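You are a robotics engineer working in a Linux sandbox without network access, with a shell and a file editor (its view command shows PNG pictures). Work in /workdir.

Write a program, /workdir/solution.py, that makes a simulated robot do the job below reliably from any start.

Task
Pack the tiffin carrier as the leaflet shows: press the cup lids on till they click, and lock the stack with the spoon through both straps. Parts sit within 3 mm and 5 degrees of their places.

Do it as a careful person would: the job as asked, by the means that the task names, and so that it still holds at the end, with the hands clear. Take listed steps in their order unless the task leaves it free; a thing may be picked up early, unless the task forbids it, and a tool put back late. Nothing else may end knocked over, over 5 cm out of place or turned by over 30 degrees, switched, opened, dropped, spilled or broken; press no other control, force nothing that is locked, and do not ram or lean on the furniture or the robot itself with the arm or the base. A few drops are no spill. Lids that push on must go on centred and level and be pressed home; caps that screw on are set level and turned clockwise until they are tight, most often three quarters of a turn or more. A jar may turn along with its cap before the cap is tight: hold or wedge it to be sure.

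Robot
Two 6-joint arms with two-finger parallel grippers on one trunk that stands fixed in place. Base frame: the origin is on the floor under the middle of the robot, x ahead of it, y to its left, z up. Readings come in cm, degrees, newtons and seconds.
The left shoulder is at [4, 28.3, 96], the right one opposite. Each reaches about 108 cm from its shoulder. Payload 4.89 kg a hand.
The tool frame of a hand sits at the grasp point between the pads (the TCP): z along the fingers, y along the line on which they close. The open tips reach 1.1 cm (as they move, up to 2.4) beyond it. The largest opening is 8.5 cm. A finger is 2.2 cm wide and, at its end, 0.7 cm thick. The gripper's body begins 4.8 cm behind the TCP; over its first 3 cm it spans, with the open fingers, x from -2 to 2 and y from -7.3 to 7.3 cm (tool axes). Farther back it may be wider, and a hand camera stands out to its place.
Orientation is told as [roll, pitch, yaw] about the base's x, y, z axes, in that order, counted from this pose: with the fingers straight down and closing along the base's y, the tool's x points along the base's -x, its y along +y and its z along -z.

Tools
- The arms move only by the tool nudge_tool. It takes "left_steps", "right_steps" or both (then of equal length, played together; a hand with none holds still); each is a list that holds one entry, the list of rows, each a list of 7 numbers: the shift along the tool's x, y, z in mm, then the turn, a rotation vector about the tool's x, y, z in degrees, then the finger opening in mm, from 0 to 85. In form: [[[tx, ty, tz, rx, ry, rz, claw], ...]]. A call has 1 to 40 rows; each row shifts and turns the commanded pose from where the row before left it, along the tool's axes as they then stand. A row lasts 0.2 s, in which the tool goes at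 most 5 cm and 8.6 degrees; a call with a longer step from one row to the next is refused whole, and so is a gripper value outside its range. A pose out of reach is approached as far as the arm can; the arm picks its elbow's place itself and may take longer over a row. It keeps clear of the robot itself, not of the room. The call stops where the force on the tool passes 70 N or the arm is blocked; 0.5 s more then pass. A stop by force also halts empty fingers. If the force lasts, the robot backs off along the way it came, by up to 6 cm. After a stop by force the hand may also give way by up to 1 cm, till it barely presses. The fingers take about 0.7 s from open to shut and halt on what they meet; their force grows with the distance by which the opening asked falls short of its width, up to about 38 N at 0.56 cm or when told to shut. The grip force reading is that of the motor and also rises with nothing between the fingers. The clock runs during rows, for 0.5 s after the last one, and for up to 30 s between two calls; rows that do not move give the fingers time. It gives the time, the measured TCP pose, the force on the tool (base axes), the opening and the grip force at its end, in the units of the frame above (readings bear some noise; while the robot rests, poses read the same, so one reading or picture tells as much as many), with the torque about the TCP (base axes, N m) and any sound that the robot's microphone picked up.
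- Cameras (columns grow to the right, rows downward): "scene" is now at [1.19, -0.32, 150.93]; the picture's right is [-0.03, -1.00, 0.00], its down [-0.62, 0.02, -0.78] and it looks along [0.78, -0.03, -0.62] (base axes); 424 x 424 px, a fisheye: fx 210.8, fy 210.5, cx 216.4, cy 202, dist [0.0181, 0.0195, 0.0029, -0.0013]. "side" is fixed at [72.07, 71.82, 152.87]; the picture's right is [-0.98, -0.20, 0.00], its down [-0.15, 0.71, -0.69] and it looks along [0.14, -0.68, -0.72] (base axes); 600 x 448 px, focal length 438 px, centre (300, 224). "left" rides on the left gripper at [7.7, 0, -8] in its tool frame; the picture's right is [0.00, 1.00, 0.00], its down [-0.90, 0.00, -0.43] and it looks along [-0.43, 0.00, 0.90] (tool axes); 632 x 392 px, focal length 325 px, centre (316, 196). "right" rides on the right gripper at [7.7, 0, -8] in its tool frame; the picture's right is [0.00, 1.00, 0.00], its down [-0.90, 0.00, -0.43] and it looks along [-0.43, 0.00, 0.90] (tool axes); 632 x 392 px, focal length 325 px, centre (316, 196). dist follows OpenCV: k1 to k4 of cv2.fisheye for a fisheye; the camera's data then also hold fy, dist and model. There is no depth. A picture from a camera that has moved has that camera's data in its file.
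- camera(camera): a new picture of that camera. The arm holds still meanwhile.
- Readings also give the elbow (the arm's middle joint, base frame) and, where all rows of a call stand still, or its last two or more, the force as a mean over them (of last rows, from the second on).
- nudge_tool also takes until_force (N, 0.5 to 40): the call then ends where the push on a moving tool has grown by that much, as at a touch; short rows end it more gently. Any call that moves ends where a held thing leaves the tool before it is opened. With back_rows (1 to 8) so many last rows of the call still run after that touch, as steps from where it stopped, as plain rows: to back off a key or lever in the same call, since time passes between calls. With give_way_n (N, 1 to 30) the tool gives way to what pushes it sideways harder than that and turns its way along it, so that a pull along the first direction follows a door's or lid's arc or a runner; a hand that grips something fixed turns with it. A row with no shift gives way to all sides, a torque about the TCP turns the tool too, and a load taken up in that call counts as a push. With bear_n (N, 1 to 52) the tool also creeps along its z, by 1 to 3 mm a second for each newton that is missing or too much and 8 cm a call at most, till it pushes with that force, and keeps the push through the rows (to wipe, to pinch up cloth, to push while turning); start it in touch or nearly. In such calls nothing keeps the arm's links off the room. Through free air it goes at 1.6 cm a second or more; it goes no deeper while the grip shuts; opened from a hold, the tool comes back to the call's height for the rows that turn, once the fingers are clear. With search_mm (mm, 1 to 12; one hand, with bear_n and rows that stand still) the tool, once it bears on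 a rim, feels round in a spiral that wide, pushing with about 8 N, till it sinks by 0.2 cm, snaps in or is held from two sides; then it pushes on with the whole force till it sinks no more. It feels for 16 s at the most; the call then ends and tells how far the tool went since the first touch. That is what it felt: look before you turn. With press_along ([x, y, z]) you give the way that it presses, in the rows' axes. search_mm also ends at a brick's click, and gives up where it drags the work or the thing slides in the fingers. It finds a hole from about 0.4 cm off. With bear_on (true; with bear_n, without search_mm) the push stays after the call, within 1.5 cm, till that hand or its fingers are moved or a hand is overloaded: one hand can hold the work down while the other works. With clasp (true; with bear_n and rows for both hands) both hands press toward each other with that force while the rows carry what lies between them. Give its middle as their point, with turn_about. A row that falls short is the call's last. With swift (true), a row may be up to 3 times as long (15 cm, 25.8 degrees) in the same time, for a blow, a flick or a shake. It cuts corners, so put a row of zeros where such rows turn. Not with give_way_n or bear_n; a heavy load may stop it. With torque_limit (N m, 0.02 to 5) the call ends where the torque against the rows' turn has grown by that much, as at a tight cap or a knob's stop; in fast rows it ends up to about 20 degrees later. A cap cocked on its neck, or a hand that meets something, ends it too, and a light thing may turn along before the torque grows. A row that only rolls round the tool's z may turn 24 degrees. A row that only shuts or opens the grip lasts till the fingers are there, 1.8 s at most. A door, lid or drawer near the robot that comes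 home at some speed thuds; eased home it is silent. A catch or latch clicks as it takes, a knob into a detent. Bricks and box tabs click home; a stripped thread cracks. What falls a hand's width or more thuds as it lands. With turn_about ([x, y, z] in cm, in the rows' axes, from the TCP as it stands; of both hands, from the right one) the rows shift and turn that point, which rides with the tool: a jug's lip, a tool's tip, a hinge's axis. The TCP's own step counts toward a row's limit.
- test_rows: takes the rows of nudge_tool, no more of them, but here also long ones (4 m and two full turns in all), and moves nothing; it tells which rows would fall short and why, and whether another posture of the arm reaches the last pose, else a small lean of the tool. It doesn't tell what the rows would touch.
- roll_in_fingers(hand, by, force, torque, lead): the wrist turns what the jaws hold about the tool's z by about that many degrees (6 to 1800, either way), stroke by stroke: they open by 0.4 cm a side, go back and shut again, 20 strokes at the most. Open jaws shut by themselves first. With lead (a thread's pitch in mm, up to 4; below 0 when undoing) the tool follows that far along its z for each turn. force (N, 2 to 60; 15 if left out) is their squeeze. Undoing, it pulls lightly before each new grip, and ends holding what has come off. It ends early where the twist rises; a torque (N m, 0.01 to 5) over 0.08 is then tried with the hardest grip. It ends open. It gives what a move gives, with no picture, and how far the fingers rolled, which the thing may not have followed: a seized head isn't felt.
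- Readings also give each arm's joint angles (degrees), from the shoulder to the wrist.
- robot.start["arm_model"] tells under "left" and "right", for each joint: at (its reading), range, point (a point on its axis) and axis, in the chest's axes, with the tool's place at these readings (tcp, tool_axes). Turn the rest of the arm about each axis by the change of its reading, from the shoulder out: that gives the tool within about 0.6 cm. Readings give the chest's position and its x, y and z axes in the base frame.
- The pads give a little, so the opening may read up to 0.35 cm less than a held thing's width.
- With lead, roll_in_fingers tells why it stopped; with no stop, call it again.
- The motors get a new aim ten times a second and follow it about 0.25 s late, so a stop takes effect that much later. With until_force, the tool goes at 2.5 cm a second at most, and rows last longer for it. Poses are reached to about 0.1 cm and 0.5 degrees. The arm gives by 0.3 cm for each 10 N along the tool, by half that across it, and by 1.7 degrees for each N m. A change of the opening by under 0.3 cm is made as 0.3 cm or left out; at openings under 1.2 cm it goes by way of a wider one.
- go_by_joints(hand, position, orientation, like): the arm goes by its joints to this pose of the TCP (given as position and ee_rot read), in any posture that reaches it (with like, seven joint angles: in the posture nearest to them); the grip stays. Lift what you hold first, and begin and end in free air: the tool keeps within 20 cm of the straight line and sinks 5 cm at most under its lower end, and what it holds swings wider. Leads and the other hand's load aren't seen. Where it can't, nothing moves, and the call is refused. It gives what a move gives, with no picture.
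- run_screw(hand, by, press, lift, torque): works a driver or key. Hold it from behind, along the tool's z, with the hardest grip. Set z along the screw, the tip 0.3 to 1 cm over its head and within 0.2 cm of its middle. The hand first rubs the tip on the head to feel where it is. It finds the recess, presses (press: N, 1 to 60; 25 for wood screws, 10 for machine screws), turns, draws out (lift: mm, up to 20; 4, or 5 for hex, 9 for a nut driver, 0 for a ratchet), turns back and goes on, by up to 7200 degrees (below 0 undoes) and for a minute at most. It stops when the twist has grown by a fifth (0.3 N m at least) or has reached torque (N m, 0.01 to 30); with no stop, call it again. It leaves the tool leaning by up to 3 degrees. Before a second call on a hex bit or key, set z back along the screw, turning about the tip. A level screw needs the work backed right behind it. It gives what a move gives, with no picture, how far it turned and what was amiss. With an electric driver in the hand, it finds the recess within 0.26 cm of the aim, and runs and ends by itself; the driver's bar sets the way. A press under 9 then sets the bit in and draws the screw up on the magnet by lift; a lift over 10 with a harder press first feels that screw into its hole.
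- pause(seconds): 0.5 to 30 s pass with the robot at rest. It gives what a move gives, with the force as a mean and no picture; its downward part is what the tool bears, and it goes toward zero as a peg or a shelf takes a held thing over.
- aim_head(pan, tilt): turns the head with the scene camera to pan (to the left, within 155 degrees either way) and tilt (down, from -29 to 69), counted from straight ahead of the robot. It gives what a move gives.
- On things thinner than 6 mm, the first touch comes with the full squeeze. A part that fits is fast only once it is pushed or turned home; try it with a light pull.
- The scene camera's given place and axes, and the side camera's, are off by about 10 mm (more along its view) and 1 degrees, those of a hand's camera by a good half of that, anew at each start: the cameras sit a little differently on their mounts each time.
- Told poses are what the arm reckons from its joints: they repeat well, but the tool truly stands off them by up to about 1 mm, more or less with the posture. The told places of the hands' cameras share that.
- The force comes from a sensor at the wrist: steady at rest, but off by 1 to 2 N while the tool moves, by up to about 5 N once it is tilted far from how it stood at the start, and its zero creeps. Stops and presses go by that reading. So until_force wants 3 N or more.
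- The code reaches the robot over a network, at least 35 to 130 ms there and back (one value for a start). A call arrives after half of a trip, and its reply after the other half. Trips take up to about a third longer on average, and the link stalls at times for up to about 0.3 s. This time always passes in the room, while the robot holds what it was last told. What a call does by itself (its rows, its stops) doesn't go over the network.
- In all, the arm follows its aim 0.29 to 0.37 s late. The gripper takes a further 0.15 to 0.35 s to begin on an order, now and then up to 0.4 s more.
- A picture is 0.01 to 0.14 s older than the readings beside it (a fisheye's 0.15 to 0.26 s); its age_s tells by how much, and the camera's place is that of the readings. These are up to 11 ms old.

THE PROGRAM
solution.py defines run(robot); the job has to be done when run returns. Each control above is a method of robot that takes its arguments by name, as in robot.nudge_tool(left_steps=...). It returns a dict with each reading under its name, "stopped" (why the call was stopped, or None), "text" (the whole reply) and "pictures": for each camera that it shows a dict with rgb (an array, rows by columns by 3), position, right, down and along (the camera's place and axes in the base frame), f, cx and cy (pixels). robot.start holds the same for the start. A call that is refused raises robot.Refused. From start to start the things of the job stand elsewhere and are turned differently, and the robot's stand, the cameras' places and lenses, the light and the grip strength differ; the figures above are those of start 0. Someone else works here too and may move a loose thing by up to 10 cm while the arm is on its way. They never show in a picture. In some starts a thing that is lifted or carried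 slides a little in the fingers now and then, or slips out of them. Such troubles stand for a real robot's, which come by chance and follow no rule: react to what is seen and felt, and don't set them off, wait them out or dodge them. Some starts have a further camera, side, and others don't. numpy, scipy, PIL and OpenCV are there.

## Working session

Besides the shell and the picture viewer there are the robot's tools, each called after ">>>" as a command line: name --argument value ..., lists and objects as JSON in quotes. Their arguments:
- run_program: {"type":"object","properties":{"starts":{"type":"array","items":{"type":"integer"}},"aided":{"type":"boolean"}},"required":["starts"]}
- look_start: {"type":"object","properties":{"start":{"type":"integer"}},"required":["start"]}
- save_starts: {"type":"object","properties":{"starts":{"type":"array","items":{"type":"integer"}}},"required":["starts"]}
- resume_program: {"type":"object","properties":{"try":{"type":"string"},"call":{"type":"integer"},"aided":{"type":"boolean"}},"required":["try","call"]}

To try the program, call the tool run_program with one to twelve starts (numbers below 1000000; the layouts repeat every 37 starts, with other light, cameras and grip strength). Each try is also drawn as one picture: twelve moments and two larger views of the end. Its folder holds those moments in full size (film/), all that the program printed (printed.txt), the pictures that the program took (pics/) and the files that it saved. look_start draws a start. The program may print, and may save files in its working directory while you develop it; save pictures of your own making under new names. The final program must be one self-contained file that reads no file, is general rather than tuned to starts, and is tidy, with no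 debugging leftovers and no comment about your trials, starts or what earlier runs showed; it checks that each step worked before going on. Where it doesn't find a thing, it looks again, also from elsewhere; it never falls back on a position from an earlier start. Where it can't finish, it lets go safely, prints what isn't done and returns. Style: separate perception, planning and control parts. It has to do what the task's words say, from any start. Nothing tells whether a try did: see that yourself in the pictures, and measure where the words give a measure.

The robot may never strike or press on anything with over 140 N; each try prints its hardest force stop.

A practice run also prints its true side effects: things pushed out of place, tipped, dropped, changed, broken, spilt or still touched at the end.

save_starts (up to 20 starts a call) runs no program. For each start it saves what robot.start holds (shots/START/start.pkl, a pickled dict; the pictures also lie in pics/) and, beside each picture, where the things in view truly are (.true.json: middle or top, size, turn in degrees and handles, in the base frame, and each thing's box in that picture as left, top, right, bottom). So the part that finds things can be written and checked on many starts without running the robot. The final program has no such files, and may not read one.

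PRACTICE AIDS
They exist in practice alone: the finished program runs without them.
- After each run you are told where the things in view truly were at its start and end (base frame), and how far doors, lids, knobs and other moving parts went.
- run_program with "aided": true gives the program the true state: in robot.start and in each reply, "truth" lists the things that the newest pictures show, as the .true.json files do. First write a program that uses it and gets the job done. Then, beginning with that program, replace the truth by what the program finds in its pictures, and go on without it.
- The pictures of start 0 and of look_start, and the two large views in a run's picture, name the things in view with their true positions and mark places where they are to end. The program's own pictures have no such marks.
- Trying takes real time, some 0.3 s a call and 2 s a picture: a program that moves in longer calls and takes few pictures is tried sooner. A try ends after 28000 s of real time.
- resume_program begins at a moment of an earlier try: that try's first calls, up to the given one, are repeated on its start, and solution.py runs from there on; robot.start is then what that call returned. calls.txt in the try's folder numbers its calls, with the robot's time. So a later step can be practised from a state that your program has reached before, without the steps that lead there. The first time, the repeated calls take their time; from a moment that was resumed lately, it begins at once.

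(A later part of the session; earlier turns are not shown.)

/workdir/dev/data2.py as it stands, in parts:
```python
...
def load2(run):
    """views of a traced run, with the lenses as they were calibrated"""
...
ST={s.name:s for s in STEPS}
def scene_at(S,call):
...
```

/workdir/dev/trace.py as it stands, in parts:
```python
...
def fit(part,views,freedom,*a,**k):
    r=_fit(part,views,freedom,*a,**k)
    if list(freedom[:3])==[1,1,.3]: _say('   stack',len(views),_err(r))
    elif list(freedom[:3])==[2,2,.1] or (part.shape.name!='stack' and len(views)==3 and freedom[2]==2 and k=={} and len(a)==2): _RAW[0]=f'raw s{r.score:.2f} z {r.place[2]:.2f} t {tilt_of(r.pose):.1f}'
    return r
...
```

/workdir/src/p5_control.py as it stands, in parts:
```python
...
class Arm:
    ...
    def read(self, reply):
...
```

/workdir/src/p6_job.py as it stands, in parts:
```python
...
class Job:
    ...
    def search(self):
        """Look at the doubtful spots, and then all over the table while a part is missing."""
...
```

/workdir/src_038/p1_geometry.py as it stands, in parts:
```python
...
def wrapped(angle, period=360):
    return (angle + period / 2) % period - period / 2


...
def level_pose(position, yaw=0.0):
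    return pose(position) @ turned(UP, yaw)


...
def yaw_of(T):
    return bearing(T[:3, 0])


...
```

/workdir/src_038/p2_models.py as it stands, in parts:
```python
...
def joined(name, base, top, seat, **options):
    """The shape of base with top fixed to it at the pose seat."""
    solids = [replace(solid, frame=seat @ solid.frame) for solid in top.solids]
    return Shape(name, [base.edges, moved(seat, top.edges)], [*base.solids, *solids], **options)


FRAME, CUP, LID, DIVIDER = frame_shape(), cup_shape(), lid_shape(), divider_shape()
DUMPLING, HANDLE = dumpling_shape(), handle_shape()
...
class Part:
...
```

View /workdir/pics/m1.png

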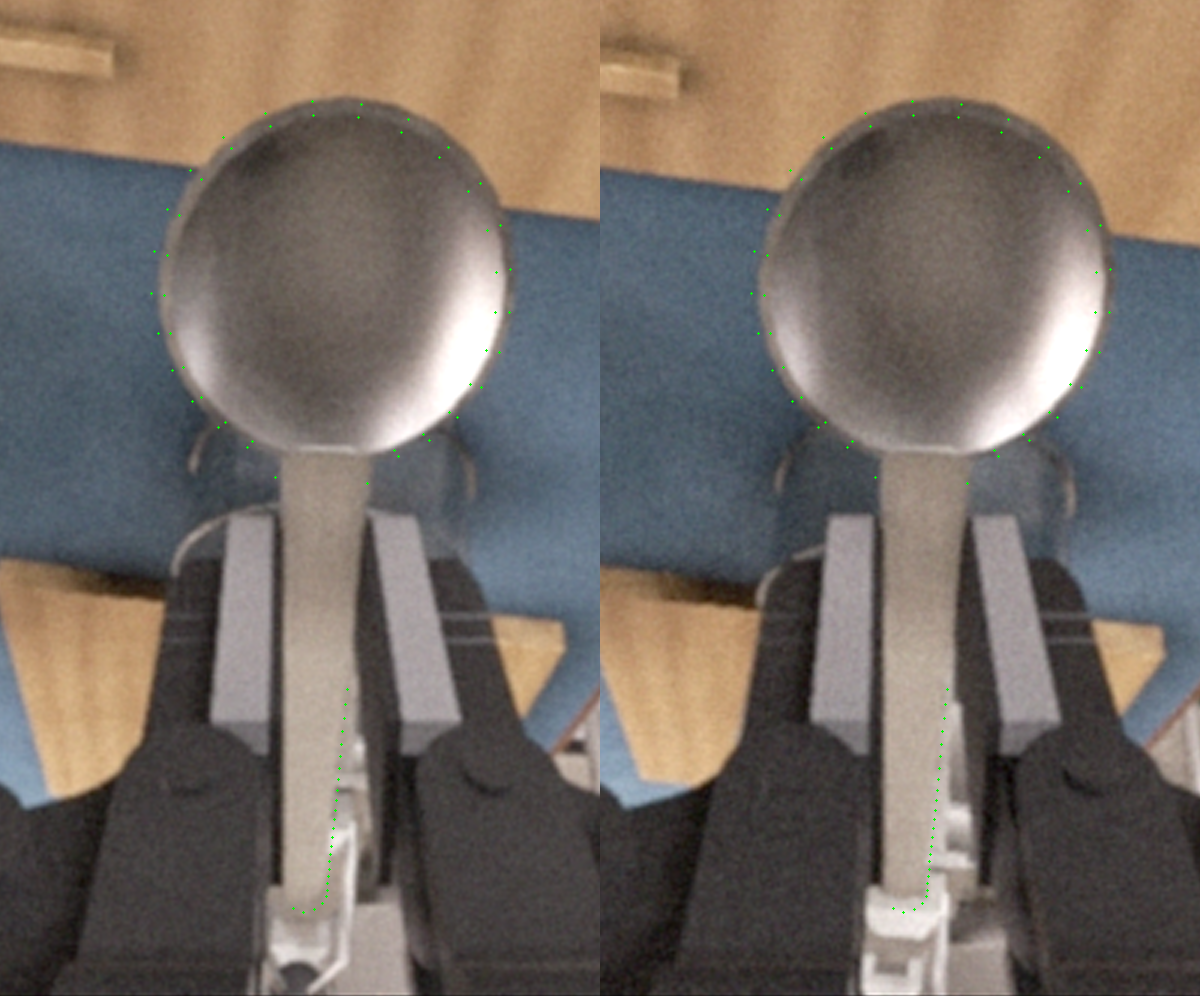

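```bash
cd /workdir; python - <<'E'
import glob,re,numpy as np,collections
sc=collections.defaultdict(list)
for f in sorted(glob.glob('runs/02[2-9]*/out.txt')+glob.glob('runs/03*/out.txt')):
    for l in open(f):
        m=re.search(r'held (.*?) s([\d.]+) tilt ([\d.]+)/?(\d+)? (?:err|at) \[(.*?)\].*moved \[(.*)\]',l)
        if not m: continue
        mv=np.array(m[6].split(),float); e=np.array(m[5].split(),float); sc[m[1]].append(float(m[2]))
        if abs(mv[2])>.05 or abs(mv[4])>.3 or ('err' in l and (abs(e[2])>.3 or np.hypot(*e[:2])>.3) and m[1] not in('divider',)) or (m[4] and abs(int(m[4])-float(m[3]))>2.5 and m[1]!='dumpling'): print(f[5:-8],re.sub(r'\s+',' ',l)[:140])
for k,v in sc.items(): print(k,len(v),np.percentile(v,[0,5,25,50]).round(2))
E
```

```text
022_start0 [45] held frame s0.75 tilt 0.6/1 err [ 0.05 -0.11 -0.14] yaw -0.4 moved [ 0. -0.04 0.12 0.24 -0.19 0.34] 
022_start0 [71] held deep tin s0.63 tilt 0.9/1 err [-0.2 0. 0.06] moved [-0.05 0.02 0.09 0.85 -0.36 0.38] 
022_start0 [74] held deep tin s0.48 tilt 0.6/1 err [0.01 0.09 0.01] moved [ 0.02 0.03 0.05 -0.13 0.64 -0.29] 
022_start0 [104] held cup s0.76 tilt 1.0/0 err [ 0.05 -0.05 -0.07] moved [-0.01 0.01 -0. 0.39 -0.86 0. ] 
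022_start0 [107] held cup s0.67 tilt 0.4/1 err [ 0.04 -0.03 -0.06] moved [-0. -0. 0.03 -0.16 -0.45 -0.01] 
022_start0 [140] held cup s0.69 tilt 0.6/1 err [-0. 0.01 0.03] moved [-0.04 -0. -0.02 -0.31 0.4 -0.16] 
022_start0 [143] held cup s0.72 tilt 0.7/1 err [ 0.07 -0.04 -0.05] moved [ 0.01 -0. 0.01 -0.06 -0.69 -0.03] 
022_start0 [177] held cup s0.74 tilt 1.3/0 err [ 0.08 0.04 -0.04] moved [ 0.01 0.01 0.02 0.11 -1. 0.04] 
022_start0 [208] held lid s0.60 tilt 0.9/1 err [-0.02 0.03 0.07] moved [ 0.05 -0. -0.02 -0.26 -1.01 0.08] 
022_start0 [211] held lid s0.62 tilt 0.4/0 err [ 0. -0.05 0.08] moved [ 0.04 -0. -0.01 -0.07 -0.42 0.02] 
022_start0 [310] held closed cup s0.55 tilt 0.4/1 err [ 0.03 -0.12 -0.05] moved [-0.04 0.02 0.11 0.53 -0.08 -0.31] 
022_start0 [313] held closed cup s0.52 tilt 1.3/1 err [ 0.03 -0.1 -0.02] moved [ 0.1 -0.01 -0.08 -0.41 -1.24 0.21] 
022_start0 [344] held deep tin s0.67 tilt 1.1/1 err [ 0. 0.03 -0.05] moved [ 0.11 0.03 -0.06 0.94 -0.34 0.19] 
022_start0 [376] held divider s0.46 tilt 0.3/1 err [-0.01 -0.1 -0.05] yaw 0.0 moved [ 0.02 0.01 -0.04 0.01 0.41 -0.35] 
022_start1 [43] held frame s0.71 tilt 0.2/0 err [ 0. -0.2 -0.1] yaw 0.1 moved [-0.14 -0.01 0.11 0.16 0.45 0.12] 
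022_start1 [69] held deep tin s0.70 tilt 0.8/0 err [ 0.06 -0.07 -0.07] moved [-0.03 0.06 0.03 0.65 -0.52 0.26] 
022_start1 [104] held cup s0.76 tilt 0.6/1 err [ 0.11 -0.2 -0.03] moved [-0.06 0. 0.1 0.21 -0.46 0. ] 
022_start1 [107] held cup s0.71 tilt 0.5/1 err [ 0.1 -0.22 -0.12] moved [-0. 0.01 0.03 0.1 -0.36 -0. ] 
022_start2 [44] held frame s0.76 tilt 0.5/1 err [ 0.1 0.02 -0.09] yaw -0.2 moved [-0.16 -0.01 -0.04 -0.41 0.31 0.2 ] 
022_start2 [69] held deep tin s0.67 tilt 0.9/1 err [ 0.1 -0.03 0.29] moved [ 0.07 -0.05 0.21 -0.16 -0.87 -0.27] 
022_start2 [72] held deep tin s0.64 tilt 0.8/0 err [ 0. -0.11 0.15] moved [ 0.01 0.03 0.03 0.62 -0.62 0.08] 
022_start2 [105] held cup s0.74 tilt 0.4/1 err [ 0.07 0.05 -0.09] moved [ 0. -0. 0.01 -0.16 -0.37 -0. ] 
022_start2 [136] held cup s0.73 tilt 0.7/1 err [-0.03 -0.05 -0.05] moved [-0.05 -0.01 0. -0.43 -0.34 -0.24] 
022_start2 [139] held cup s0.77 tilt 0.8/1 err [-0.03 -0.05 -0.03] moved [ 0.01 -0.01 0.01 -0.29 -0.48 -0.17] 
022_start2 [170] held cup s0.75 tilt 0.7/0 err [-0.04 0.03 -0.03] moved [ 0.03 -0.02 0.04 -0.61 -0.31 -0.2 ] 
022_start2 [173] held cup s0.80 tilt 0.7/1 err [ 0.03 0.04 -0.03] moved [ 0. 0.01 0.01 0.2 -0.53 0.07] 
022_start2 [204] held lid s0.46 tilt 0.9/0 err [-0.06 -0.05 0.01] moved [-0.04 -0.01 -0.01 -0.22 0.75 0. ] 
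022_start2 [238] held closed cup s0.64 tilt 0.7/0 err [ 0.16 -0.03 -0.1 ] moved [ 0.1 -0.02 -0.02 -0.28 -0.73 -0. ] 
022_start2 [272] held lid s0.60 tilt 0.6/1 err [-0.1 0.04 0.01] moved [ 0.03 -0.01 -0.03 -0.25 0.48 -0.08] 
022_start2 [307] held lid s0.53 tilt 0.9 at [73.95 0.66 93.98] moved [ 0.01 -0.01 0.04 0.05 0.74 -0. ] 
022_start2 [310] held lid s0.60 tilt 0.8 at [73.55 -1.3 80.91] moved [ 0.01 0. -0.04 -0.02 0.37 -0. ] 
022_start2 [341] held deep tin s0.67 tilt 1.4/1 err [ 0.11 -0.05 -0.05] moved [ 0.06 0.04 0.14 0.79 -0.78 -0.2 ] 
022_start2 [370] held divider s0.69 tilt 1.2/1 err [-0.08 0.01 -0.02] yaw -0.2 moved [ 0.08 -0.01 0.14 -0.1 1.04 3.22] 
022_start2 [373] held divider s0.58 tilt 23.9/24 err [ 0.62 0.62 -0.33] yaw -3.6 moved [ 0.75 0.04 0.2 1.02 -23.83 2.15] 
022_start22 [47] held frame s0.61 tilt 0.7/1 err [ 0.08 -0.14 -0.11] yaw -1.0 moved [-0.02 0.02 0.15 0.86 0.16 0.6 ] 
022_start3 [45] held frame s0.72 tilt 0.5/1 err [-0.03 0.08 -0.09] yaw 0.2 moved [ 0.02 0.02 0.11 -0.27 -0. -0.11] 
022_start3 [71] held deep tin s0.59 tilt 1.0/1 err [ 0. -0.12 0.13] moved [-0. -0.01 -0.12 0.72 -0.91 0.19] 
022_start3 [104] held cup s0.68 tilt 0.8/1 err [ 0.05 0.03 -0.05] moved [-0.08 -0.01 0.01 -0.15 -0.74 -0. ] 
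022_start3 [138] held cup s0.67 tilt 1.2/1 err [-0.02 -0. -0.02] moved [ 0.03 -0.01 -0.01 -0.38 -0.46 -0.22] 
022_start3 [205] held cup s0.66 tilt 0.5/0 err [ 0.06 0.03 -0.02] moved [ 0.02 -0.01 0.05 -0.3 -0.42 -0.17] 
022_start3 [208] held cup s0.46 tilt 0.4/0 err [ 0.02 0.08 -0.36] moved [-0.17 -0.01 0.38 0.09 0.41 0.02] 
022_start3 [239] held lid s0.58 tilt 0.7/1 err [-0.06 0. 0.05] moved [ 0.07 -0.01 -0.08 0.08 -0.42 -0. ] 
022_start3 [273] held lid s0.54 tilt 1.3/0 err [-0.01 0.06 -0.04] moved [ 0.03 0. -0.08 0.12 -1.18 -0.07] 
022_start3 [308] held lid s0.56 tilt 0.5 at [71.34 -5.69 94.12] moved [-0.02 -0.01 -0.06 -0.09 0.55 -0.06] 
022_start3 [342] held deep tin s0.52 tilt 1.2/0 err [ 0.06 -0.04 0.19] moved [ 0.08 -0.01 -0.14 0.34 -1.15 -0.21] 
022_start3 [345] held deep tin s0.65 tilt 0.3/1 err [0.08 0.1 0.37] moved [ 0.05 -0.01 -0.16 -0.26 0.32 -0.37] 
022_start3 [371] held deep tin s0.62 tilt 0.7/1 err [0.04 0. 0.28] moved [-0.07 -0.03 0.13 -0.54 0.17 0.29] 
022_start3 [409] held deep tin s0.60 tilt 0.4/0 err [-0.06 0.06 -0.11] moved [ 0.01 0.05 0.18 0.46 0.29 -0.11] 
022_start3 [437] held divider s0.63 tilt 0.8/1 err [ 0. -0. -0.03] yaw -0.0 moved [ 0.06 -0.01 -0.03 -0.35 0.51 0.5 ] 
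022_start3 [440] held divider s0.62 tilt 0.8/0 err [-0.03 0.03 0.03] yaw -0.5 moved [ 0.04 -0.02 0.02 -0.11 -0.62 -0.16] 
022_start3 [587] held flatbread tin s0.60 tilt 1.9/1 err [ 0.19 -0.11 0.26] moved [ 0.06 -0.04 -0.12 0.14 -2.09 0.11] 
022_start3 [590] held flatbread tin s0.64 tilt 0.1/2 err [ 0.08 -0.07 0.32] moved [ 0. -0.03 -0.05 0.15 0.15 0. ] 
022_start3 [616] held flatbread tin s0.64 tilt 0.2/1 err [ 0.05 -0.04 0.34] moved [ 0. -0.01 0. 0.01 -0.15 0.03] 
022_start3 [654] held flatbread tin s0.63 tilt 0.6/1 err [ 0.01 -0.07 0.25] moved [ 0.04 0.03 0.14 0.46 -0.14 0.2 ] 
022_start3 [682] held cover s0.62 tilt 3.3/1 err [ 0.11 -0.03 0.28] moved [ 0.07 -0.01 -0.02 0.74 -3.28 0.24] 
022_start3 [685] held cover s0.56 tilt 0.8/3 err [ 0.07 -0.02 0.28] moved [ 0.02 0.01 -0.04 0.53 -0.49 0.04] 
022_start3 [711] held cover s0.60 tilt 0.9/2 err [ 0.04 -0.08 0.22] moved [-0.02 0.01 0.08 0.59 -0.26 0.24] 
022_start3 [749] held cover s0.61 tilt 3.0/1 err [ 0.14 -0.04 0.37] moved [ 0.05 -0.01 -0.02 0.78 -2.88 0.31] 
022_start3 [778] held cover s0.57 tilt 1.4/2 err [-0.04 -0.08 0.21] moved [ 0.01 0.02 0.05 0.81 -0.81 0.18] 
022_start3 [816] held cover s0.67 tilt 0.8/0 err [ 0.03 -0. -0.05] moved [-0. 0.03 0.16 0.91 -0.39 0.07] 
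022_start4 [84] held frame s0.69 tilt 0.4/1 err [-0.14 0.13 -0.21] yaw 0.3 moved [0.06 0.01 0.13 0.32 0.35 0.14] 
022_start4 [110] held deep tin s0.62 tilt 1.3/0 err [ 0.1 -0.14 0.13] moved [ 0.04 0.01 -0.07 0.6 -1.21 -0.01] 
022_start4 [113] held deep tin s0.61 tilt 0.8/1 err [ 0.08 -0.05 0.18] moved [-0. 0.01 0.02 0.44 0.5 -0.06] 
022_start4 [143] held cup s0.78 tilt 0.4/1 err [ 0.07 0.14 -0.23] moved [-0.05 0. 0.04 -0.07 -0.52 -0. ] 
022_start4 [177] held cup s0.71 tilt 0.6/1 err [-0.03 0.09 -0.11] moved [ 0.02 -0. 0.06 -0.34 -0.1 -0.18] 
022_start4 [275] held cup s0.63 tilt 0.8/0 err [ 0.03 0.12 -0.22] moved [-0.05 0.01 0.04 0.03 -0.8 0.03] 
022_start4 [434] held cup s0.79 tilt 1.7/1 err [ 0.06 0.14 -0.17] moved [ 0.01 0.01 0.13 0.04 -1.63 -0. ] 
022_start5 [87] held frame s0.72 tilt 0.4/1 err [-0.05 -0.06 -0.19] yaw -0.6 moved [-0.03 0.02 0.12 0.56 0.2 0.72] 
022_start5 [113] held deep tin s0.56 tilt 1.0/0 err [ 0.13 -0.02 0.24] moved [ 0.01 -0.05 -0.18 -0.03 -0.99 0.15] 
022_start5 [146] held cup s0.67 tilt 0.8/0 err [ 0.06 0.02 -0.2 ] moved [-0.02 -0.01 0.06 -0.14 -0.68 -0. ] 
022_start5 [180] held cup s0.75 tilt 0.9/0 err [-0.02 -0.01 -0.13] moved [ 0.05 -0.01 0.05 -0.2 -0.62 -0.12] 
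022_start5 [244] held cup s0.70 tilt 0.6/0 err [ 0.02 0.01 -0.1 ] moved [ 0. -0. 0.08 0.09 -0.53 0.04] 
022_start6 [45] held frame s0.66 tilt 0.6/1 err [-0.1 -0.06 -0.16] yaw -0.4 moved [ 0.01 -0.03 0.09 0.28 0.27 0.46] 
022_start6 [104] held cup s0.81 tilt 1.6/1 err [ 0.12 0.02 -0.07] moved [ 0.01 0.01 0.08 0.54 -1.41 0. ] 
022_start6 [107] held cup s0.70 tilt 0.5/1 err [ 0.13 0.03 -0.11] moved [-0.02 0. 0.04 -0.14 -0.44 -0.01] 
022_start6 [172] held cup s0.74 tilt 0.9/0 err [ 0.02 0.05 -0.04] moved [ 0.08 -0.01 0. 0.09 -0.65 0.02] 
022_start6 [204] held lid s0.57 tilt 0.6 at [74.06 -4.62 94.09] moved [ 0.01 -0. -0.08 0.16 -0.29 0.04] 
022_start6 [207] held lid s0.61 tilt 0.6 at [72.06 -4.5 80.89] moved [-0.03 0.01 -0.03 0.15 0.52 0.05] 
022_start6 [236] held closed cup s0.60 tilt 1.1/1 err [ 0.06 -0.01 -0.06] moved [ 0.01 0. 0.06 0.14 -0.69 0.04] 
022_start6 [239] held closed cup s0.55 tilt 0.2/0 err [ 0.07 0.01 -0.11] moved [ 0.01 0. -0. -0. -0.31 0. ] 
022_start6 [269] held lid s0.49 tilt 0.7/1 err [0.03 0.03 0.02] moved [-0.1 -0.01 0.01 -0.27 0.35 -0.08] 
022_start6 [335] held lid s0.55 tilt 0.1/0 err [-0.01 0.11 -0.01] moved [0.01 0.01 0.09 0.17 0.11 0.06] 
022_start6 [369] held deep tin s0.57 tilt 1.5/1 err [0.1 0. 0.04] moved [ 0.08 -0.05 0.05 -1.1 -0.57 0.33] 
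022_start6 [372] held deep tin s0.54 tilt 0.4/1 err [ 0.04 0. -0.05] moved [-0.02 -0. 0.07 0.13 0.4 -0.03] 
022_start6 [398] held divider s0.64 tilt 0.6/1 err [ 0.08 -0.01 0.02] yaw 0.3 moved [ 0.01 -0.05 -0.09 -0.47 -0.1 0.4 ] 
022_start6 [401] held divider s0.59 tilt 0.6/1 err [ 0.07 0.02 -0.04] yaw 0.4 moved [ 0.04 -0. 0.03 -0.09 -0.93 -0.09] 
022_start6 [518] held flatbread tin s0.58 tilt 1.2/0 err [0.05 0.13 0.13] moved [-0.04 -0.04 0.07 -0.8 0.67 0.08] 
022_start6 [521] held flatbread tin s0.69 tilt 0.7/2 err [0.04 0. 0.15] moved [ 0.02 -0.01 -0.08 0.17 -0.49 -0.05] 
022_start6 [574] held handle s0.62 tilt 0.6/0 err [0.01 0.05 0.08] yaw -0.5 moved [-0.03 0. -0.05 0.04 0.7 0.14] 
022_start7 [129] held frame s0.74 tilt 0.5/0 err [ 0.15 0.08 -0.29] yaw -0.2 moved [ 0.02 0. 0.08 -0.34 -0.13 0.26] 
022_start7 [155] held deep tin s0.58 tilt 1.4/0 err [-0.1 -0.28 0.05] moved [-0.03 0.01 -0.11 0.61 -1.27 0.43] 
022_start7 [158] held deep tin s0.56 tilt 0.4/1 err [-0.16 -0.15 0.14] moved [ 0.02 -0.02 -0.08 0.18 0.07 -0.07] 
022_start7 [188] held cup s0.80 tilt 0.7/1 err [ 0.14 -0. -0.14] moved [ 0. 0. 0. 0.13 -0.87 0. ] 
022_start7 [222] held cup s0.73 tilt 0.6/1 err [ 0.1 -0.02 -0.07] moved [ 0.06 0.01 -0.01 0.21 -0.51 0.12] 
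022_start7 [256] held cup s0.77 tilt 0.9/0 err [ 0.02 0.03 -0.11] moved [ 0.04 0. -0.02 0.17 -0.71 0.09] 
022_start7 [259] held cup s0.75 tilt 0.3/0 err [ 0.05 -0.02 -0.1 ] moved [-0.01 0. -0. 0.21 0.51 0.11] 
022_start7 [290] held lid s0.45 tilt 1.0/1 err [ 0.11 -0.05 -0.13] moved [-0.02 -0.01 -0.08 -0.09 0.56 -0. ] 
022_start7 [293] held lid s0.63 tilt 0.6/1 err [ 0.03 0.01 -0.03] moved [ 0.02 0. -0.03 -0.01 -0.36 0. ] 
022_start7 [323] held closed cup s0.68 tilt 1.0/0 err [ 0.1 -0.02 -0.1 ] moved [ 0.12 -0. -0.02 -0.09 -0.66 -0.03] 
022_start7 [357] held lid s0.55 tilt 1.4 at [67.05 -3.84 94.1 ] moved [ 0.06 0. -0.1 -0.17 -1.21 0.08] 
022_start7 [389] held closed cup s0.64 tilt 0.4/1 err [ 0.14 -0.05 -0.24] moved [-0.04 -0.01 0.09 -0.31 -0.25 -0.1 ] 
022_start7 [423] held lid s0.48 tilt 6.6/11 err [-0.05 0.18 -0.11] moved [ 0.17 0. -0.05 0.04 -6.54 -0.07] 
022_start7 [426] held lid s0.48 tilt 2.6/5 err [-0.1 0.09 -0.11] moved [ 0.02 -0. 0.09 0.44 -2.68 -0.54] 
022_start7 [456] held closed cup s0.63 tilt 0.7/1 err [ 0.18 -0.01 -0.25] moved [-0.01 0.02 0.08 0.35 -0.11 0.2 ] 
022_start7 [489] held deep tin s0.63 tilt 0.8/0 err [-0.04 -0.15 0.22] moved [ 0.02 -0.08 -0.13 -0.65 -0.27 -0.04] 
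022_start7 [492] held deep tin s0.65 tilt 0.2/1 err [-0.09 -0.05 0.27] moved [ 0.04 0.01 -0.07 0.27 -0.07 -0.2 ] 
022_start7 [521] held divider s0.60 tilt 0.4/1 err [ 0.07 -0.05 -0.14] yaw -0.2 moved [ 0.04 -0.01 -0.01 -0.08 -0.37 0.03] 
022_start7 [639] held flatbread tin s0.56 tilt 1.3/1 err [-0.02 -0.2 0.19] moved [ 0.03 -0.03 -0.07 0.08 -1.04 0.03] 
022_start7 [642] held flatbread tin s0.58 tilt 1.2/1 err [-0.08 -0.19 0.29] moved [ 0.05 -0.03 -0.14 0.05 -0.96 -0.04] 
022_start7 [673] held flatbread tin s0.61 tilt 1.2/1 err [0.03 0.02 0.06] moved [ 0.05 0.01 -0.03 -0.45 -1.1 0.06] 
022_start7 [676] held flatbread tin s0.66 tilt 1.0/1 err [ 0.07 0.03 -0.02] moved [-0.03 -0.02 0.13 -0.14 0.89 -0.03] 
022_start7 [702] held cover s0.58 tilt 0.4/0 err [-0.01 -0.22 -0.16] moved [-0.02 -0.03 -0.05 -0.16 -0.31 -0.2 ] 
022_start7 [730] held handle s0.67 tilt 0.6/0 err [ 0.13 0.04 -0.05] yaw 0.0 moved [-0.07 -0. 0.09 0.3 0.27 0.07] 
022_start8 [71] held deep tin s0.66 tilt 0.7/0 err [-0. 0.04 0.07] moved [-0.01 0.05 -0. 0.75 -0.64 0.17] 
022_start8 [74] held deep tin s0.65 tilt 0.3/0 err [ 0.01 0.13 -0.08] moved [-0.01 0.02 0.09 -0.08 0.39 -0.04] 
022_start8 [104] held cup s0.71 tilt 0.8/1 err [ 0.09 -0.1 -0.12] moved [-0.06 0.01 0.11 0.38 -0.58 0. ] 
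022_start8 [107] held cup s0.73 tilt 0.3/1 err [ 0.08 -0.02 -0.09] moved [ 0. -0. 0.02 -0.04 -0.37 -0. ] 
022_start8 [138] held cup s0.70 tilt 0.8/0 err [-0.04 -0.08 -0.05] moved [-0.04 0. 0.03 0.18 -0.66 0.1 ] 
022_start8 [141] held cup s0.74 tilt 1.0/2 err [-0.03 -0.08 -0.05] moved [-0.1 -0.01 -0.03 -0.35 0.65 -0.21] 
022_start8 [172] held cup s0.62 tilt 0.7/0 err [ 0.03 -0.04 0.01] moved [-0.03 0. 0.04 0.27 -0.68 0.15] 
022_start8 [175] held cup s0.54 tilt 1.2/0 err [-0.06 -0.01 -0.36] moved [-0.19 -0. 0.35 -0.12 1.19 -0.07] 
022_start8 [205] held lid s0.43 tilt 0.6 at [73.38 -3.36 94.03] moved [-0.01 -0.01 0. -0.07 0.41 0. ] 
023_start6 [72] held spoon s0.55 tilt 0.9/1 err [0.08 0.25 0.07] yaw -0.2 moved [ 0.12 -0.01 -0.04 0.28 -1. -0.26] 
023_start6 [75] held spoon s0.55 tilt 0.4/2 err [0.04 0.28 0.07] yaw 0.3 moved [-0. 0. 0.01 0.24 -0.52 -0.1 ] 
023_start6 [79] held spoon s0.55 tilt 0.5/2 err [0.08 0.36 0.13] yaw -0.1 moved [-0.01 0.01 -0.01 0.21 -0.34 -0.22] 
024_start6 [10] held spoon s0.59 tilt 0.6/0 err [0. 0.09 0.09] yaw 0.9 moved [ 0.09 0.01 0.07 -0.02 -0.75 0.11] 
024_start6 [13] held spoon s0.57 tilt 0.1/1 err [-0. 0.24 0. ] yaw 0.8 moved [-0.02 0.02 0.06 0. -0.1 0.2 ] 
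024_start6 [15] held spoon s0.52 tilt 0.7/1 err [0. 0.27 0.05] yaw 0.7 moved [ 0. 0.02 0.04 0.11 -0.54 0.12] 
025_start6 [10] held spoon s0.60 tilt 0.9/0 err [-0.04 0.17 0.08] yaw 0.8 moved [ 0.09 0.04 0.07 0.29 -0.78 0.18] 
025_start6 [38] held spoon s0.53 tilt 1.2/2 err [0.02 0.21 0.02] yaw 0.4 moved [ 0.01 0. -0. 0.1 -0.71 -0.08] 
025_start6 [55] held spoon s0.51 tilt 1.3/1 err [0.03 0.24 0.17] yaw 0.3 moved [ 0.04 -0.01 0.02 -0.06 -0.7 0.02] 
029_start10 [118] held frame s0.67 tilt 0.8/1 err [-0.09 -0.08 -0.08] yaw -0.3 moved [0.16 0.01 0.08 0.55 0.08 0.12] 
029_start10 [147] held deep tin s0.61 tilt 0.9/0 err [ 0.06 -0.04 -0. ] moved [ 0. 0.03 0.12 0.64 -0.36 0.04] 
029_start10 [604] held flatbread tin s0.63 tilt 1.7/2 err [0.05 0.07 0.16] moved [-0.07 0.03 0.2 1.4 0.99 0.24] 
029_start11 [486] held divider s0.67 tilt 0.6/0 err [-0.05 -0.1 0.1 ] yaw 0.1 moved [ 0.11 0. 0.29 0.06 -0.41 1.09] 
029_start11 [714] held spoon s0.46 tilt 11.5/14 err [0.19 0.47 0.26] yaw -2.3 moved [-0.29 -0.01 0.06 0.16 11.22 0.96] 
029_start11 [783] held spoon s0.56 tilt 0.2/4 err [ 0.07 -0.12 0.09] yaw -0.7 moved [ 0.11 0.03 0. -0. 0. 0.09] 
029_start11 [785] held spoon s0.72 tilt 0.3/3 err [ 0.05 -0.09 0.06] yaw -0.7 moved [ 0.01 0.01 0. -0. 0. 0.08] 
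029_start12 [343] held divider s0.65 tilt 0.2/1 err [-0.09 -0.04 0.12] yaw -0.1 moved [-0.12 0.01 0.23 0.41 -0.17 0.2 ] 
029_start2 [99] held frame s0.72 tilt 0.7/1 err [ 0.2 0.08 -0.16] yaw -1.0 moved [-0.17 -0.04 0.17 -0.61 0.24 0.45] 
029_start22 [97] held frame s0.63 tilt 0.7/1 err [ 0.05 -0.15 -0.12] yaw -0.7 moved [0.07 0.02 0.12 0.77 0.04 0.54] 
029_start22 [192] held cup s0.70 tilt 4.1/4 err [ 0.17 0. -0.09] moved [ 0.08 -0.01 0.1 -0.14 -3.83 -0. ] 
029_start22 [784] held cup s0.70 tilt 1.1/0 err [ 0.18 -0.05 -0.12] moved [-0.05 0. 0.18 0.22 -1.1 -0. ] 
029_start22 [858] held cup s0.69 tilt 0.9/0 err [ 0.18 0.03 -0.1 ] moved [-0.02 -0. 0.18 0.14 -0.85 -0. ] 
029_start36 [99] held frame s0.67 tilt 0.7/1 err [-0.08 0.12 -0.07] yaw -0.4 moved [ 0.06 -0.02 0.13 -0.41 0.2 0.29] 
029_start36 [131] held deep tin s0.41 tilt 0.6/0 err [0.21 0.23 0.39] moved [ 0.15 0.04 -0.32 -0.16 0.45 -1. ] 
029_start36 [136] held deep tin s0.43 tilt 0.0/1 err [0.19 0.19 0.34] moved [ 0.01 0.02 -0. -0. 0. 0.02] 
029_start36 [570] held flatbread tin s0.61 tilt 1.2/0 err [0.05 0.01 0.25] moved [-0.03 0.06 -0.15 0.92 -0.31 -0.24] 
029_start36 [605] held cover s0.71 tilt 1.4/1 err [ 0.11 0.08 -0.03] moved [-0.01 -0.04 0.14 -0.89 -0.91 -0.26] 
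029_start4 [95] held frame s0.64 tilt 0.9/1 err [-0.02 0.05 -0.21] yaw -0.4 moved [ 0.07 0.04 0.38 0.58 -0.29 0.5 ] 
029_start4 [159] held cup s0.73 tilt 1.2/1 err [ 0.11 0.08 -0.2 ] moved [-0.11 0.01 0.19 0.16 -1.04 0. ] 
029_start4 [664] held cover s0.61 tilt 1.2/0 err [ 0.14 -0.02 0.06] moved [ 0.03 0.02 0.12 0.8 -1.26 0.07] 
029_start8 [51] held frame s0.73 tilt 0.1/0 err [ 0.05 -0.01 -0.15] yaw -1.0 moved [-0.11 -0.01 0.17 -0.32 0.35 0.57] 
029_start9 [54] held frame s0.64 tilt 0.3/0 err [ 0.02 -0.02 -0.16] yaw -0.3 moved [ 0.01 0.04 0.16 0.46 -0.03 0.21] 
029_start9 [91] held deep tin s0.52 tilt 0.1/1 err [-0.12 0.02 0.31] moved [-0.01 -0.03 -0. -0. -0. 0.1 ] 
029_start9 [95] held deep tin s0.49 tilt 0.1/1 err [-0.1 0.03 0.34] moved [-0. 0.01 -0. -0. -0. 0. ] 
029_start9 [100] held deep tin s0.53 tilt 0.5/1 err [-0.1 -0.06 0.32] moved [-0.01 -0.03 -0. -0. -0. 0.07] 
029_start9 [104] held deep tin s0.52 tilt 0.3/1 err [-0.13 -0.01 0.33] moved [ 0. -0.03 -0. -0. -0. 0.02] 
029_start9 [108] held deep tin s0.49 tilt 0.2/0 err [-0.1 -0.05 0.31] moved [ 0. 0. -0. -0. -0. -0.01] 
029_start9 [359] held divider s0.60 tilt 0.9/1 err [-0.02 -0.09 0.06] yaw 0.1 moved [ 0.05 0.02 0.18 0.79 -0.26 -0.36] 
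029_start9 [435] held dumpling s0.65 tilt 0.3/36 err [ 0.09 -0.15 0.46] moved [-0. -0. 0. -0. 0. -0.] 
029_start9 [438] held dumpling s0.65 tilt 0.5/36 err [ 0.03 -0.08 0.48] moved [ 0. 0. 0. 0. -0. -0.] 
036_start6 [19] held spoon s0.59 tilt 0.4/0 err [ 0.08 0.49 -0.6 ] yaw 0.6 moved [-0.18 0.01 0.66 -0.14 0.02 -0.04] 
036_start6 [21] held spoon s0.59 tilt 0.2/0 err [ 0.09 0.47 -0.56] yaw 0.2 moved [ 0. -0.02 -0. 0. -0. 0.42] 
038_start0 [517] held cover s0.55 tilt 1.3/3 err [-0.12 0.19 0.16] moved [-0. 0.03 -0.27 0.87 0.47 0.1 ] 
038_start12 [615] held flatbread tin s0.56 tilt 0.1/1 err [0.05 0.05 0.34] moved [ 0. 0.03 0. -0. -0. 0.04] 
038_start12 [648] held flatbread tin s0.59 tilt 0.3/1 err [-0.01 0.13 0.31] moved [ 0. 0.02 0. -0. -0. 0.03] 
038_start12 [685] held cover s0.46 tilt 0.1/2 err [-0.1 0.06 0.55] moved [ 0.04 -0.06 0. 0. -0. -0.41] 
038_start12 [689] held cover s0.41 tilt 0.2/2 err [-0.16 0.04 0.58] moved [ 0.02 -0.09 0. 0. 0. -0.3 ] 
038_start12 [693] held cover s0.38 tilt 0.1/2 err [-0.25 0.06 0.52] moved [-0.01 -0.03 -0. -0. -0. 0.07] 
038_start12 [697] held cover s0.40 tilt 0.2/1 err [-0.28 0.03 0.53] moved [ 0.01 -0.02 0. 0. 0. -0.07] 
038_start12 [701] held cover s0.42 tilt 0.2/2 err [-0.25 0.02 0.6 ] moved [-0.01 0.01 0. 0. -0. 0.1 ] 
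038_start14 [337] held lid s0.51 tilt 0.4 at [ 73.48 -15.49 93.49] moved [-0.01 -0. 0.54 0.11 0.05 0.03] 
038_start16 [112] held deep tin s0.53 tilt 1.7/1 err [ 0.1 -0.25 0.16] moved [ 0.08 0.01 0.25 0.64 -1.5 -0.2 ] 
038_start16 [531] held flatbread tin s0.57 tilt 0.4/1 err [ 0.1 -0.07 0.32] moved [-0.03 0.01 -0. 0. -0. -0.26] 
038_start16 [534] held flatbread tin s0.59 tilt 0.0/1 err [ 0.08 -0.04 0.33] moved [-0. -0. -0. 0. -0. -0.01] 
038_start16 [599] held cover s0.51 tilt 0.2/1 err [ 0.1 -0.05 0.34] moved [ 0. -0.01 -0. -0. -0. -0.01] 
038_start16 [711] held handle s0.48 tilt 0.5/0 err [ 0.01 0.37 -0.22] yaw -0.6 moved [-0.27 0. -0.14 -0. -0. -0.1 ] 
038_start16 [716] held handle s0.17 tilt 2.1 at [66.5 -8.24 83.52] moved [ 0.96 0.01 -0.73 0.14 -0.38 -0.35] 
038_start2 [99] held frame s0.73 tilt 0.9/1 err [ 0.02 0.1 -0.11] yaw -0.8 moved [-0.2 -0.03 0.09 -0.54 0.49 0.47] 
038_start2 [390] held deep tin s0.64 tilt 0.0/0 err [0.07 0.04 0.32] moved [-0. -0.05 0. -0. -0. 0.01] 
038_start2 [394] held deep tin s0.66 tilt 0.4/1 err [0.01 0.04 0.36] moved [ 0.01 0.01 -0. -0. -0. -0.13] 
038_start2 [399] held deep tin s0.60 tilt 0.2/0 err [0.01 0.01 0.35] moved [ 0. 0.02 -0. -0. -0. -0.02] 
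038_start2 [403] held deep tin s0.56 tilt 0.2/0 err [0.03 0.06 0.33] moved [-0. -0. -0. -0. -0. 0.03] 
038_start2 [407] held deep tin s0.57 tilt 0.3/0 err [0.08 0. 0.36] moved [ 0.01 0.01 -0. -0. -0. -0.06] 
038_start2 [411] held deep tin s0.57 tilt 0.2/0 err [0.01 0.03 0.35] moved [ 0.01 0. -0. -0. -0. -0.08] 
038_start2 [415] held deep tin s0.66 tilt 0.2/0 err [0.07 0.12 0.31] moved [-0.01 -0.01 -0. -0. -0. 0.1 ] 
038_start2 [603] held cover s0.68 tilt 1.1/1 err [ 0.13 -0.08 -0.12] moved [-0.03 -0.03 0.09 -1.04 0.06 -0.15] 
038_start22 [98] held frame s0.59 tilt 0.7/1 err [ 0. -0.17 -0.13] yaw -0.2 moved [0.13 0. 0.15 0.8 0.14 0.67] 
038_start22 [353] held lid s0.46 tilt 0.6/0 err [ 0.08 -0.14 0.15] moved [-0.03 -0.02 0.46 -0.16 0.32 -0.07] 
038_start22 [464] held divider s0.62 tilt 10.7/14 err [ 0.02 -0.3 -0.01] yaw -0.8 moved [-0.34 0.03 -0.03 0.53 10.5 1.41] 
038_start22 [699] held spoon s0.53 tilt 3.2/3 err [ 0. -0.06 -0.41] yaw 0.3 moved [ 0.01 0.05 0.36 0.55 3.08 -0.31] 
038_start22 [701] held spoon s0.54 tilt 0.4/4 err [ 0.06 -0.06 -0.46] yaw -0.2 moved [ 0.01 0.01 -0. 0. -0. -0.09] 
038_start36 [132] held deep tin s0.43 tilt 0.4/1 err [0.21 0.08 0.29] moved [ 0.12 0.03 -0.22 -0.55 0.2 -0.76] 
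038_start36 [234] held cup s0.79 tilt 3.3/2 err [-0.05 0.12 -0.05] moved [ 0.02 -0.01 0.1 -0.15 -3.23 -0.06] 
038_start36 [591] held handle s0.64 tilt 3.3/4 err [0.11 0.02 0.06] yaw 0.2 moved [-0.01 0.05 0.06 3.14 -0.03 -0.27] 
038_start4 [95] held frame s0.63 tilt 1.0/1 err [-0.04 0.03 -0.22] yaw -0.5 moved [ 0.1 0.03 0.35 0.44 -0.31 0.46] 
038_start4 [157] held cup s0.78 tilt 1.3/0 err [ 0.1 0.1 -0.22] moved [-0.12 0.01 0.19 0.23 -1.14 0. ] 
frame 33 [0.51 0.54 0.61 0.67]
deep tin 126 [0.34 0.43 0.54 0.59]
cup 197 [0.46 0.6  0.66 0.69]
lid 154 [0.39 0.47 0.53 0.57]
closed cup 34 [0.46 0.5  0.56 0.6 ]
divider 51 [0.46 0.58 0.6  0.64]
dumpling 150 [0.43 0.49 0.61 0.65]
flatbread tin 60 [0.48 0.53 0.57 0.61]
cover 59 [0.38 0.42 0.52 0.55]
handle 64 [0.17 0.49 0.56 0.6 ]
spoon 135 [0.27 0.48 0.53 0.56]
```

```bash
cd /workdir; cat > dev/t_yaw.py <<'E'
exec(open('/workdir/dev/data2.py').read())
for run in sorted(glob.glob('/workdir/runs/038_*')):
    log,S,idx,view=load2(run)
    for c,d,_ in S:
        if 'handle' in d['packed'] :
            sc=scene_at(S,c); V=[view(i) for i in idx if i<=c][-3:]
            T=[p for v in V for p in v.truth if p.shape is FRAME][0]; y0=yaw_of(sc.stack.pose); y0+=wrapped(yaw_of(T.pose)-y0,180)
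            st=Part(sc.stack.shape,level_pose(T.place,y0)); H=sc.packed[ST['handle']]
            J=Part(joined('s',st.shape,HANDLE,ST['handle'].seat,period=180),st.pose)
            out=[]
            for P,o,yw in ((st,[H],10),(st,[H],.01),(J,[],10)):
                r=fit(P,V,[1,1,.3,.01,.01,yw],o); out.append(f'{r.score:.2f} {wrapped(yaw_of(r.pose)-y0,180):.1f} {(r.place-T.place)[:2]}')
            print(run[14:],c,' | '.join(out)); break
E
OMP_NUM_THREADS=1 python dev/t_yaw.py; grep -h "stack 3" runs/038_*/out.txt | awk '{print $NF}' | sort -n | awk '{a[NR]=$1} END{print NR,a[1],a[2],a[3],a[4],a[int(NR/2)],a[NR-3],a[NR-2],a[NR-1],a[NR]}'; grep  "stack 3" runs/038_*/out.txt | awk '{y=$NF; if (y>1.6||y<-1.6) print}' | cut -c1-120 | head
```

```text
177 -0.9 -0.8 -0.6 -0.5 0.1 2.2 5.2 8.5 74.06]
runs/038_start12/out.txt:[783]    stack 3 stack s0.51 tilt 0.0/0 err [0.23 0.05 0.18] yaw 2.2
runs/038_start16/out.txt:[64]    stack 3 frame s0.04 tilt 0.0 at [70.26 -4.98 74.06]
runs/038_start16/out.txt:[646]    stack 3 stack s0.48 tilt 0.0/0 err [-0.02  0.1   0.14] yaw 5.2
runs/038_start16/out.txt:[728]    stack 3 stack s0.49 tilt 0.0/0 err [-0.03  0.09  0.18] yaw 8.5Traceback (most recent call last):
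  File "/workdir/dev/t_yaw.py", line 8, in <module>
    st=Part(sc.stack.shape,level_pose(T.place,y0)); H=sc.packed[ST['handle']]
                                                      ~~~~~~~~~^^^^^^^^^^^^^^
KeyError: Step(name='handle', shape=<__main__.Shape object at 0x7f33615604d0>, seat=array([[ 1.  ,  0.  ,  0.  ,  0.  ],
       [ 0.  ,  1.  ,  0.  ,  0.  ],
       [ 0.  ,  0.  ,  1.  , 16.55],
       [ 0.  ,  0.  ,  0.  ,  1.  ]]), colour=0, cup=None)
```

```bash
cd /workdir; sed -i 's/sc=scene_at(S,c)/sc=scene_at([(c,d)],c)/' dev/t_yaw.py; OMP_NUM_THREADS=1 python dev/t_yaw.py
```

```text
038_start0 603 0.52 1.6 [ 0.14 -0.11] | 0.52 0.0 [ 0.14 -0.1 ] | 0.51 0.4 [ 0.11 -0.06]
038_start12 783 0.50 1.1 [0.2  0.04] | 0.50 0.0 [0.2  0.04] | 0.52 -0.3 [0.12 0.02]
038_start13 627 0.50 0.2 [ 0.16 -0.14] | 0.51 0.0 [ 0.16 -0.14] | 0.53 0.4 [ 0.13 -0.16]
038_start15 608 0.44 -0.1 [0.05 0.1 ] | 0.44 -0.0 [0.05 0.1 ] | 0.48 0.1 [0.04 0.06]
038_start16 646 0.47 0.1 [-0.03  0.09] | 0.47 -0.0 [-0.02  0.1 ] | 0.50 0.4 [-0.02  0.06]
038_start2 650 0.54 1.1 [-0.08  0.08] | 0.53 0.0 [-0.08  0.08] | 0.57 0.8 [-0.09  0.07]
038_start22 687 0.50 0.5 [ 0.1  -0.09] | 0.49 0.0 [ 0.1  -0.09] | 0.52 0.2 [ 0.1  -0.09]
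038_start36 610 0.60 0.3 [-0.06 -0.  ] | 0.60 0.0 [-0.07 -0.  ] | 0.63 -0.1 [-0.07 -0.01]
```

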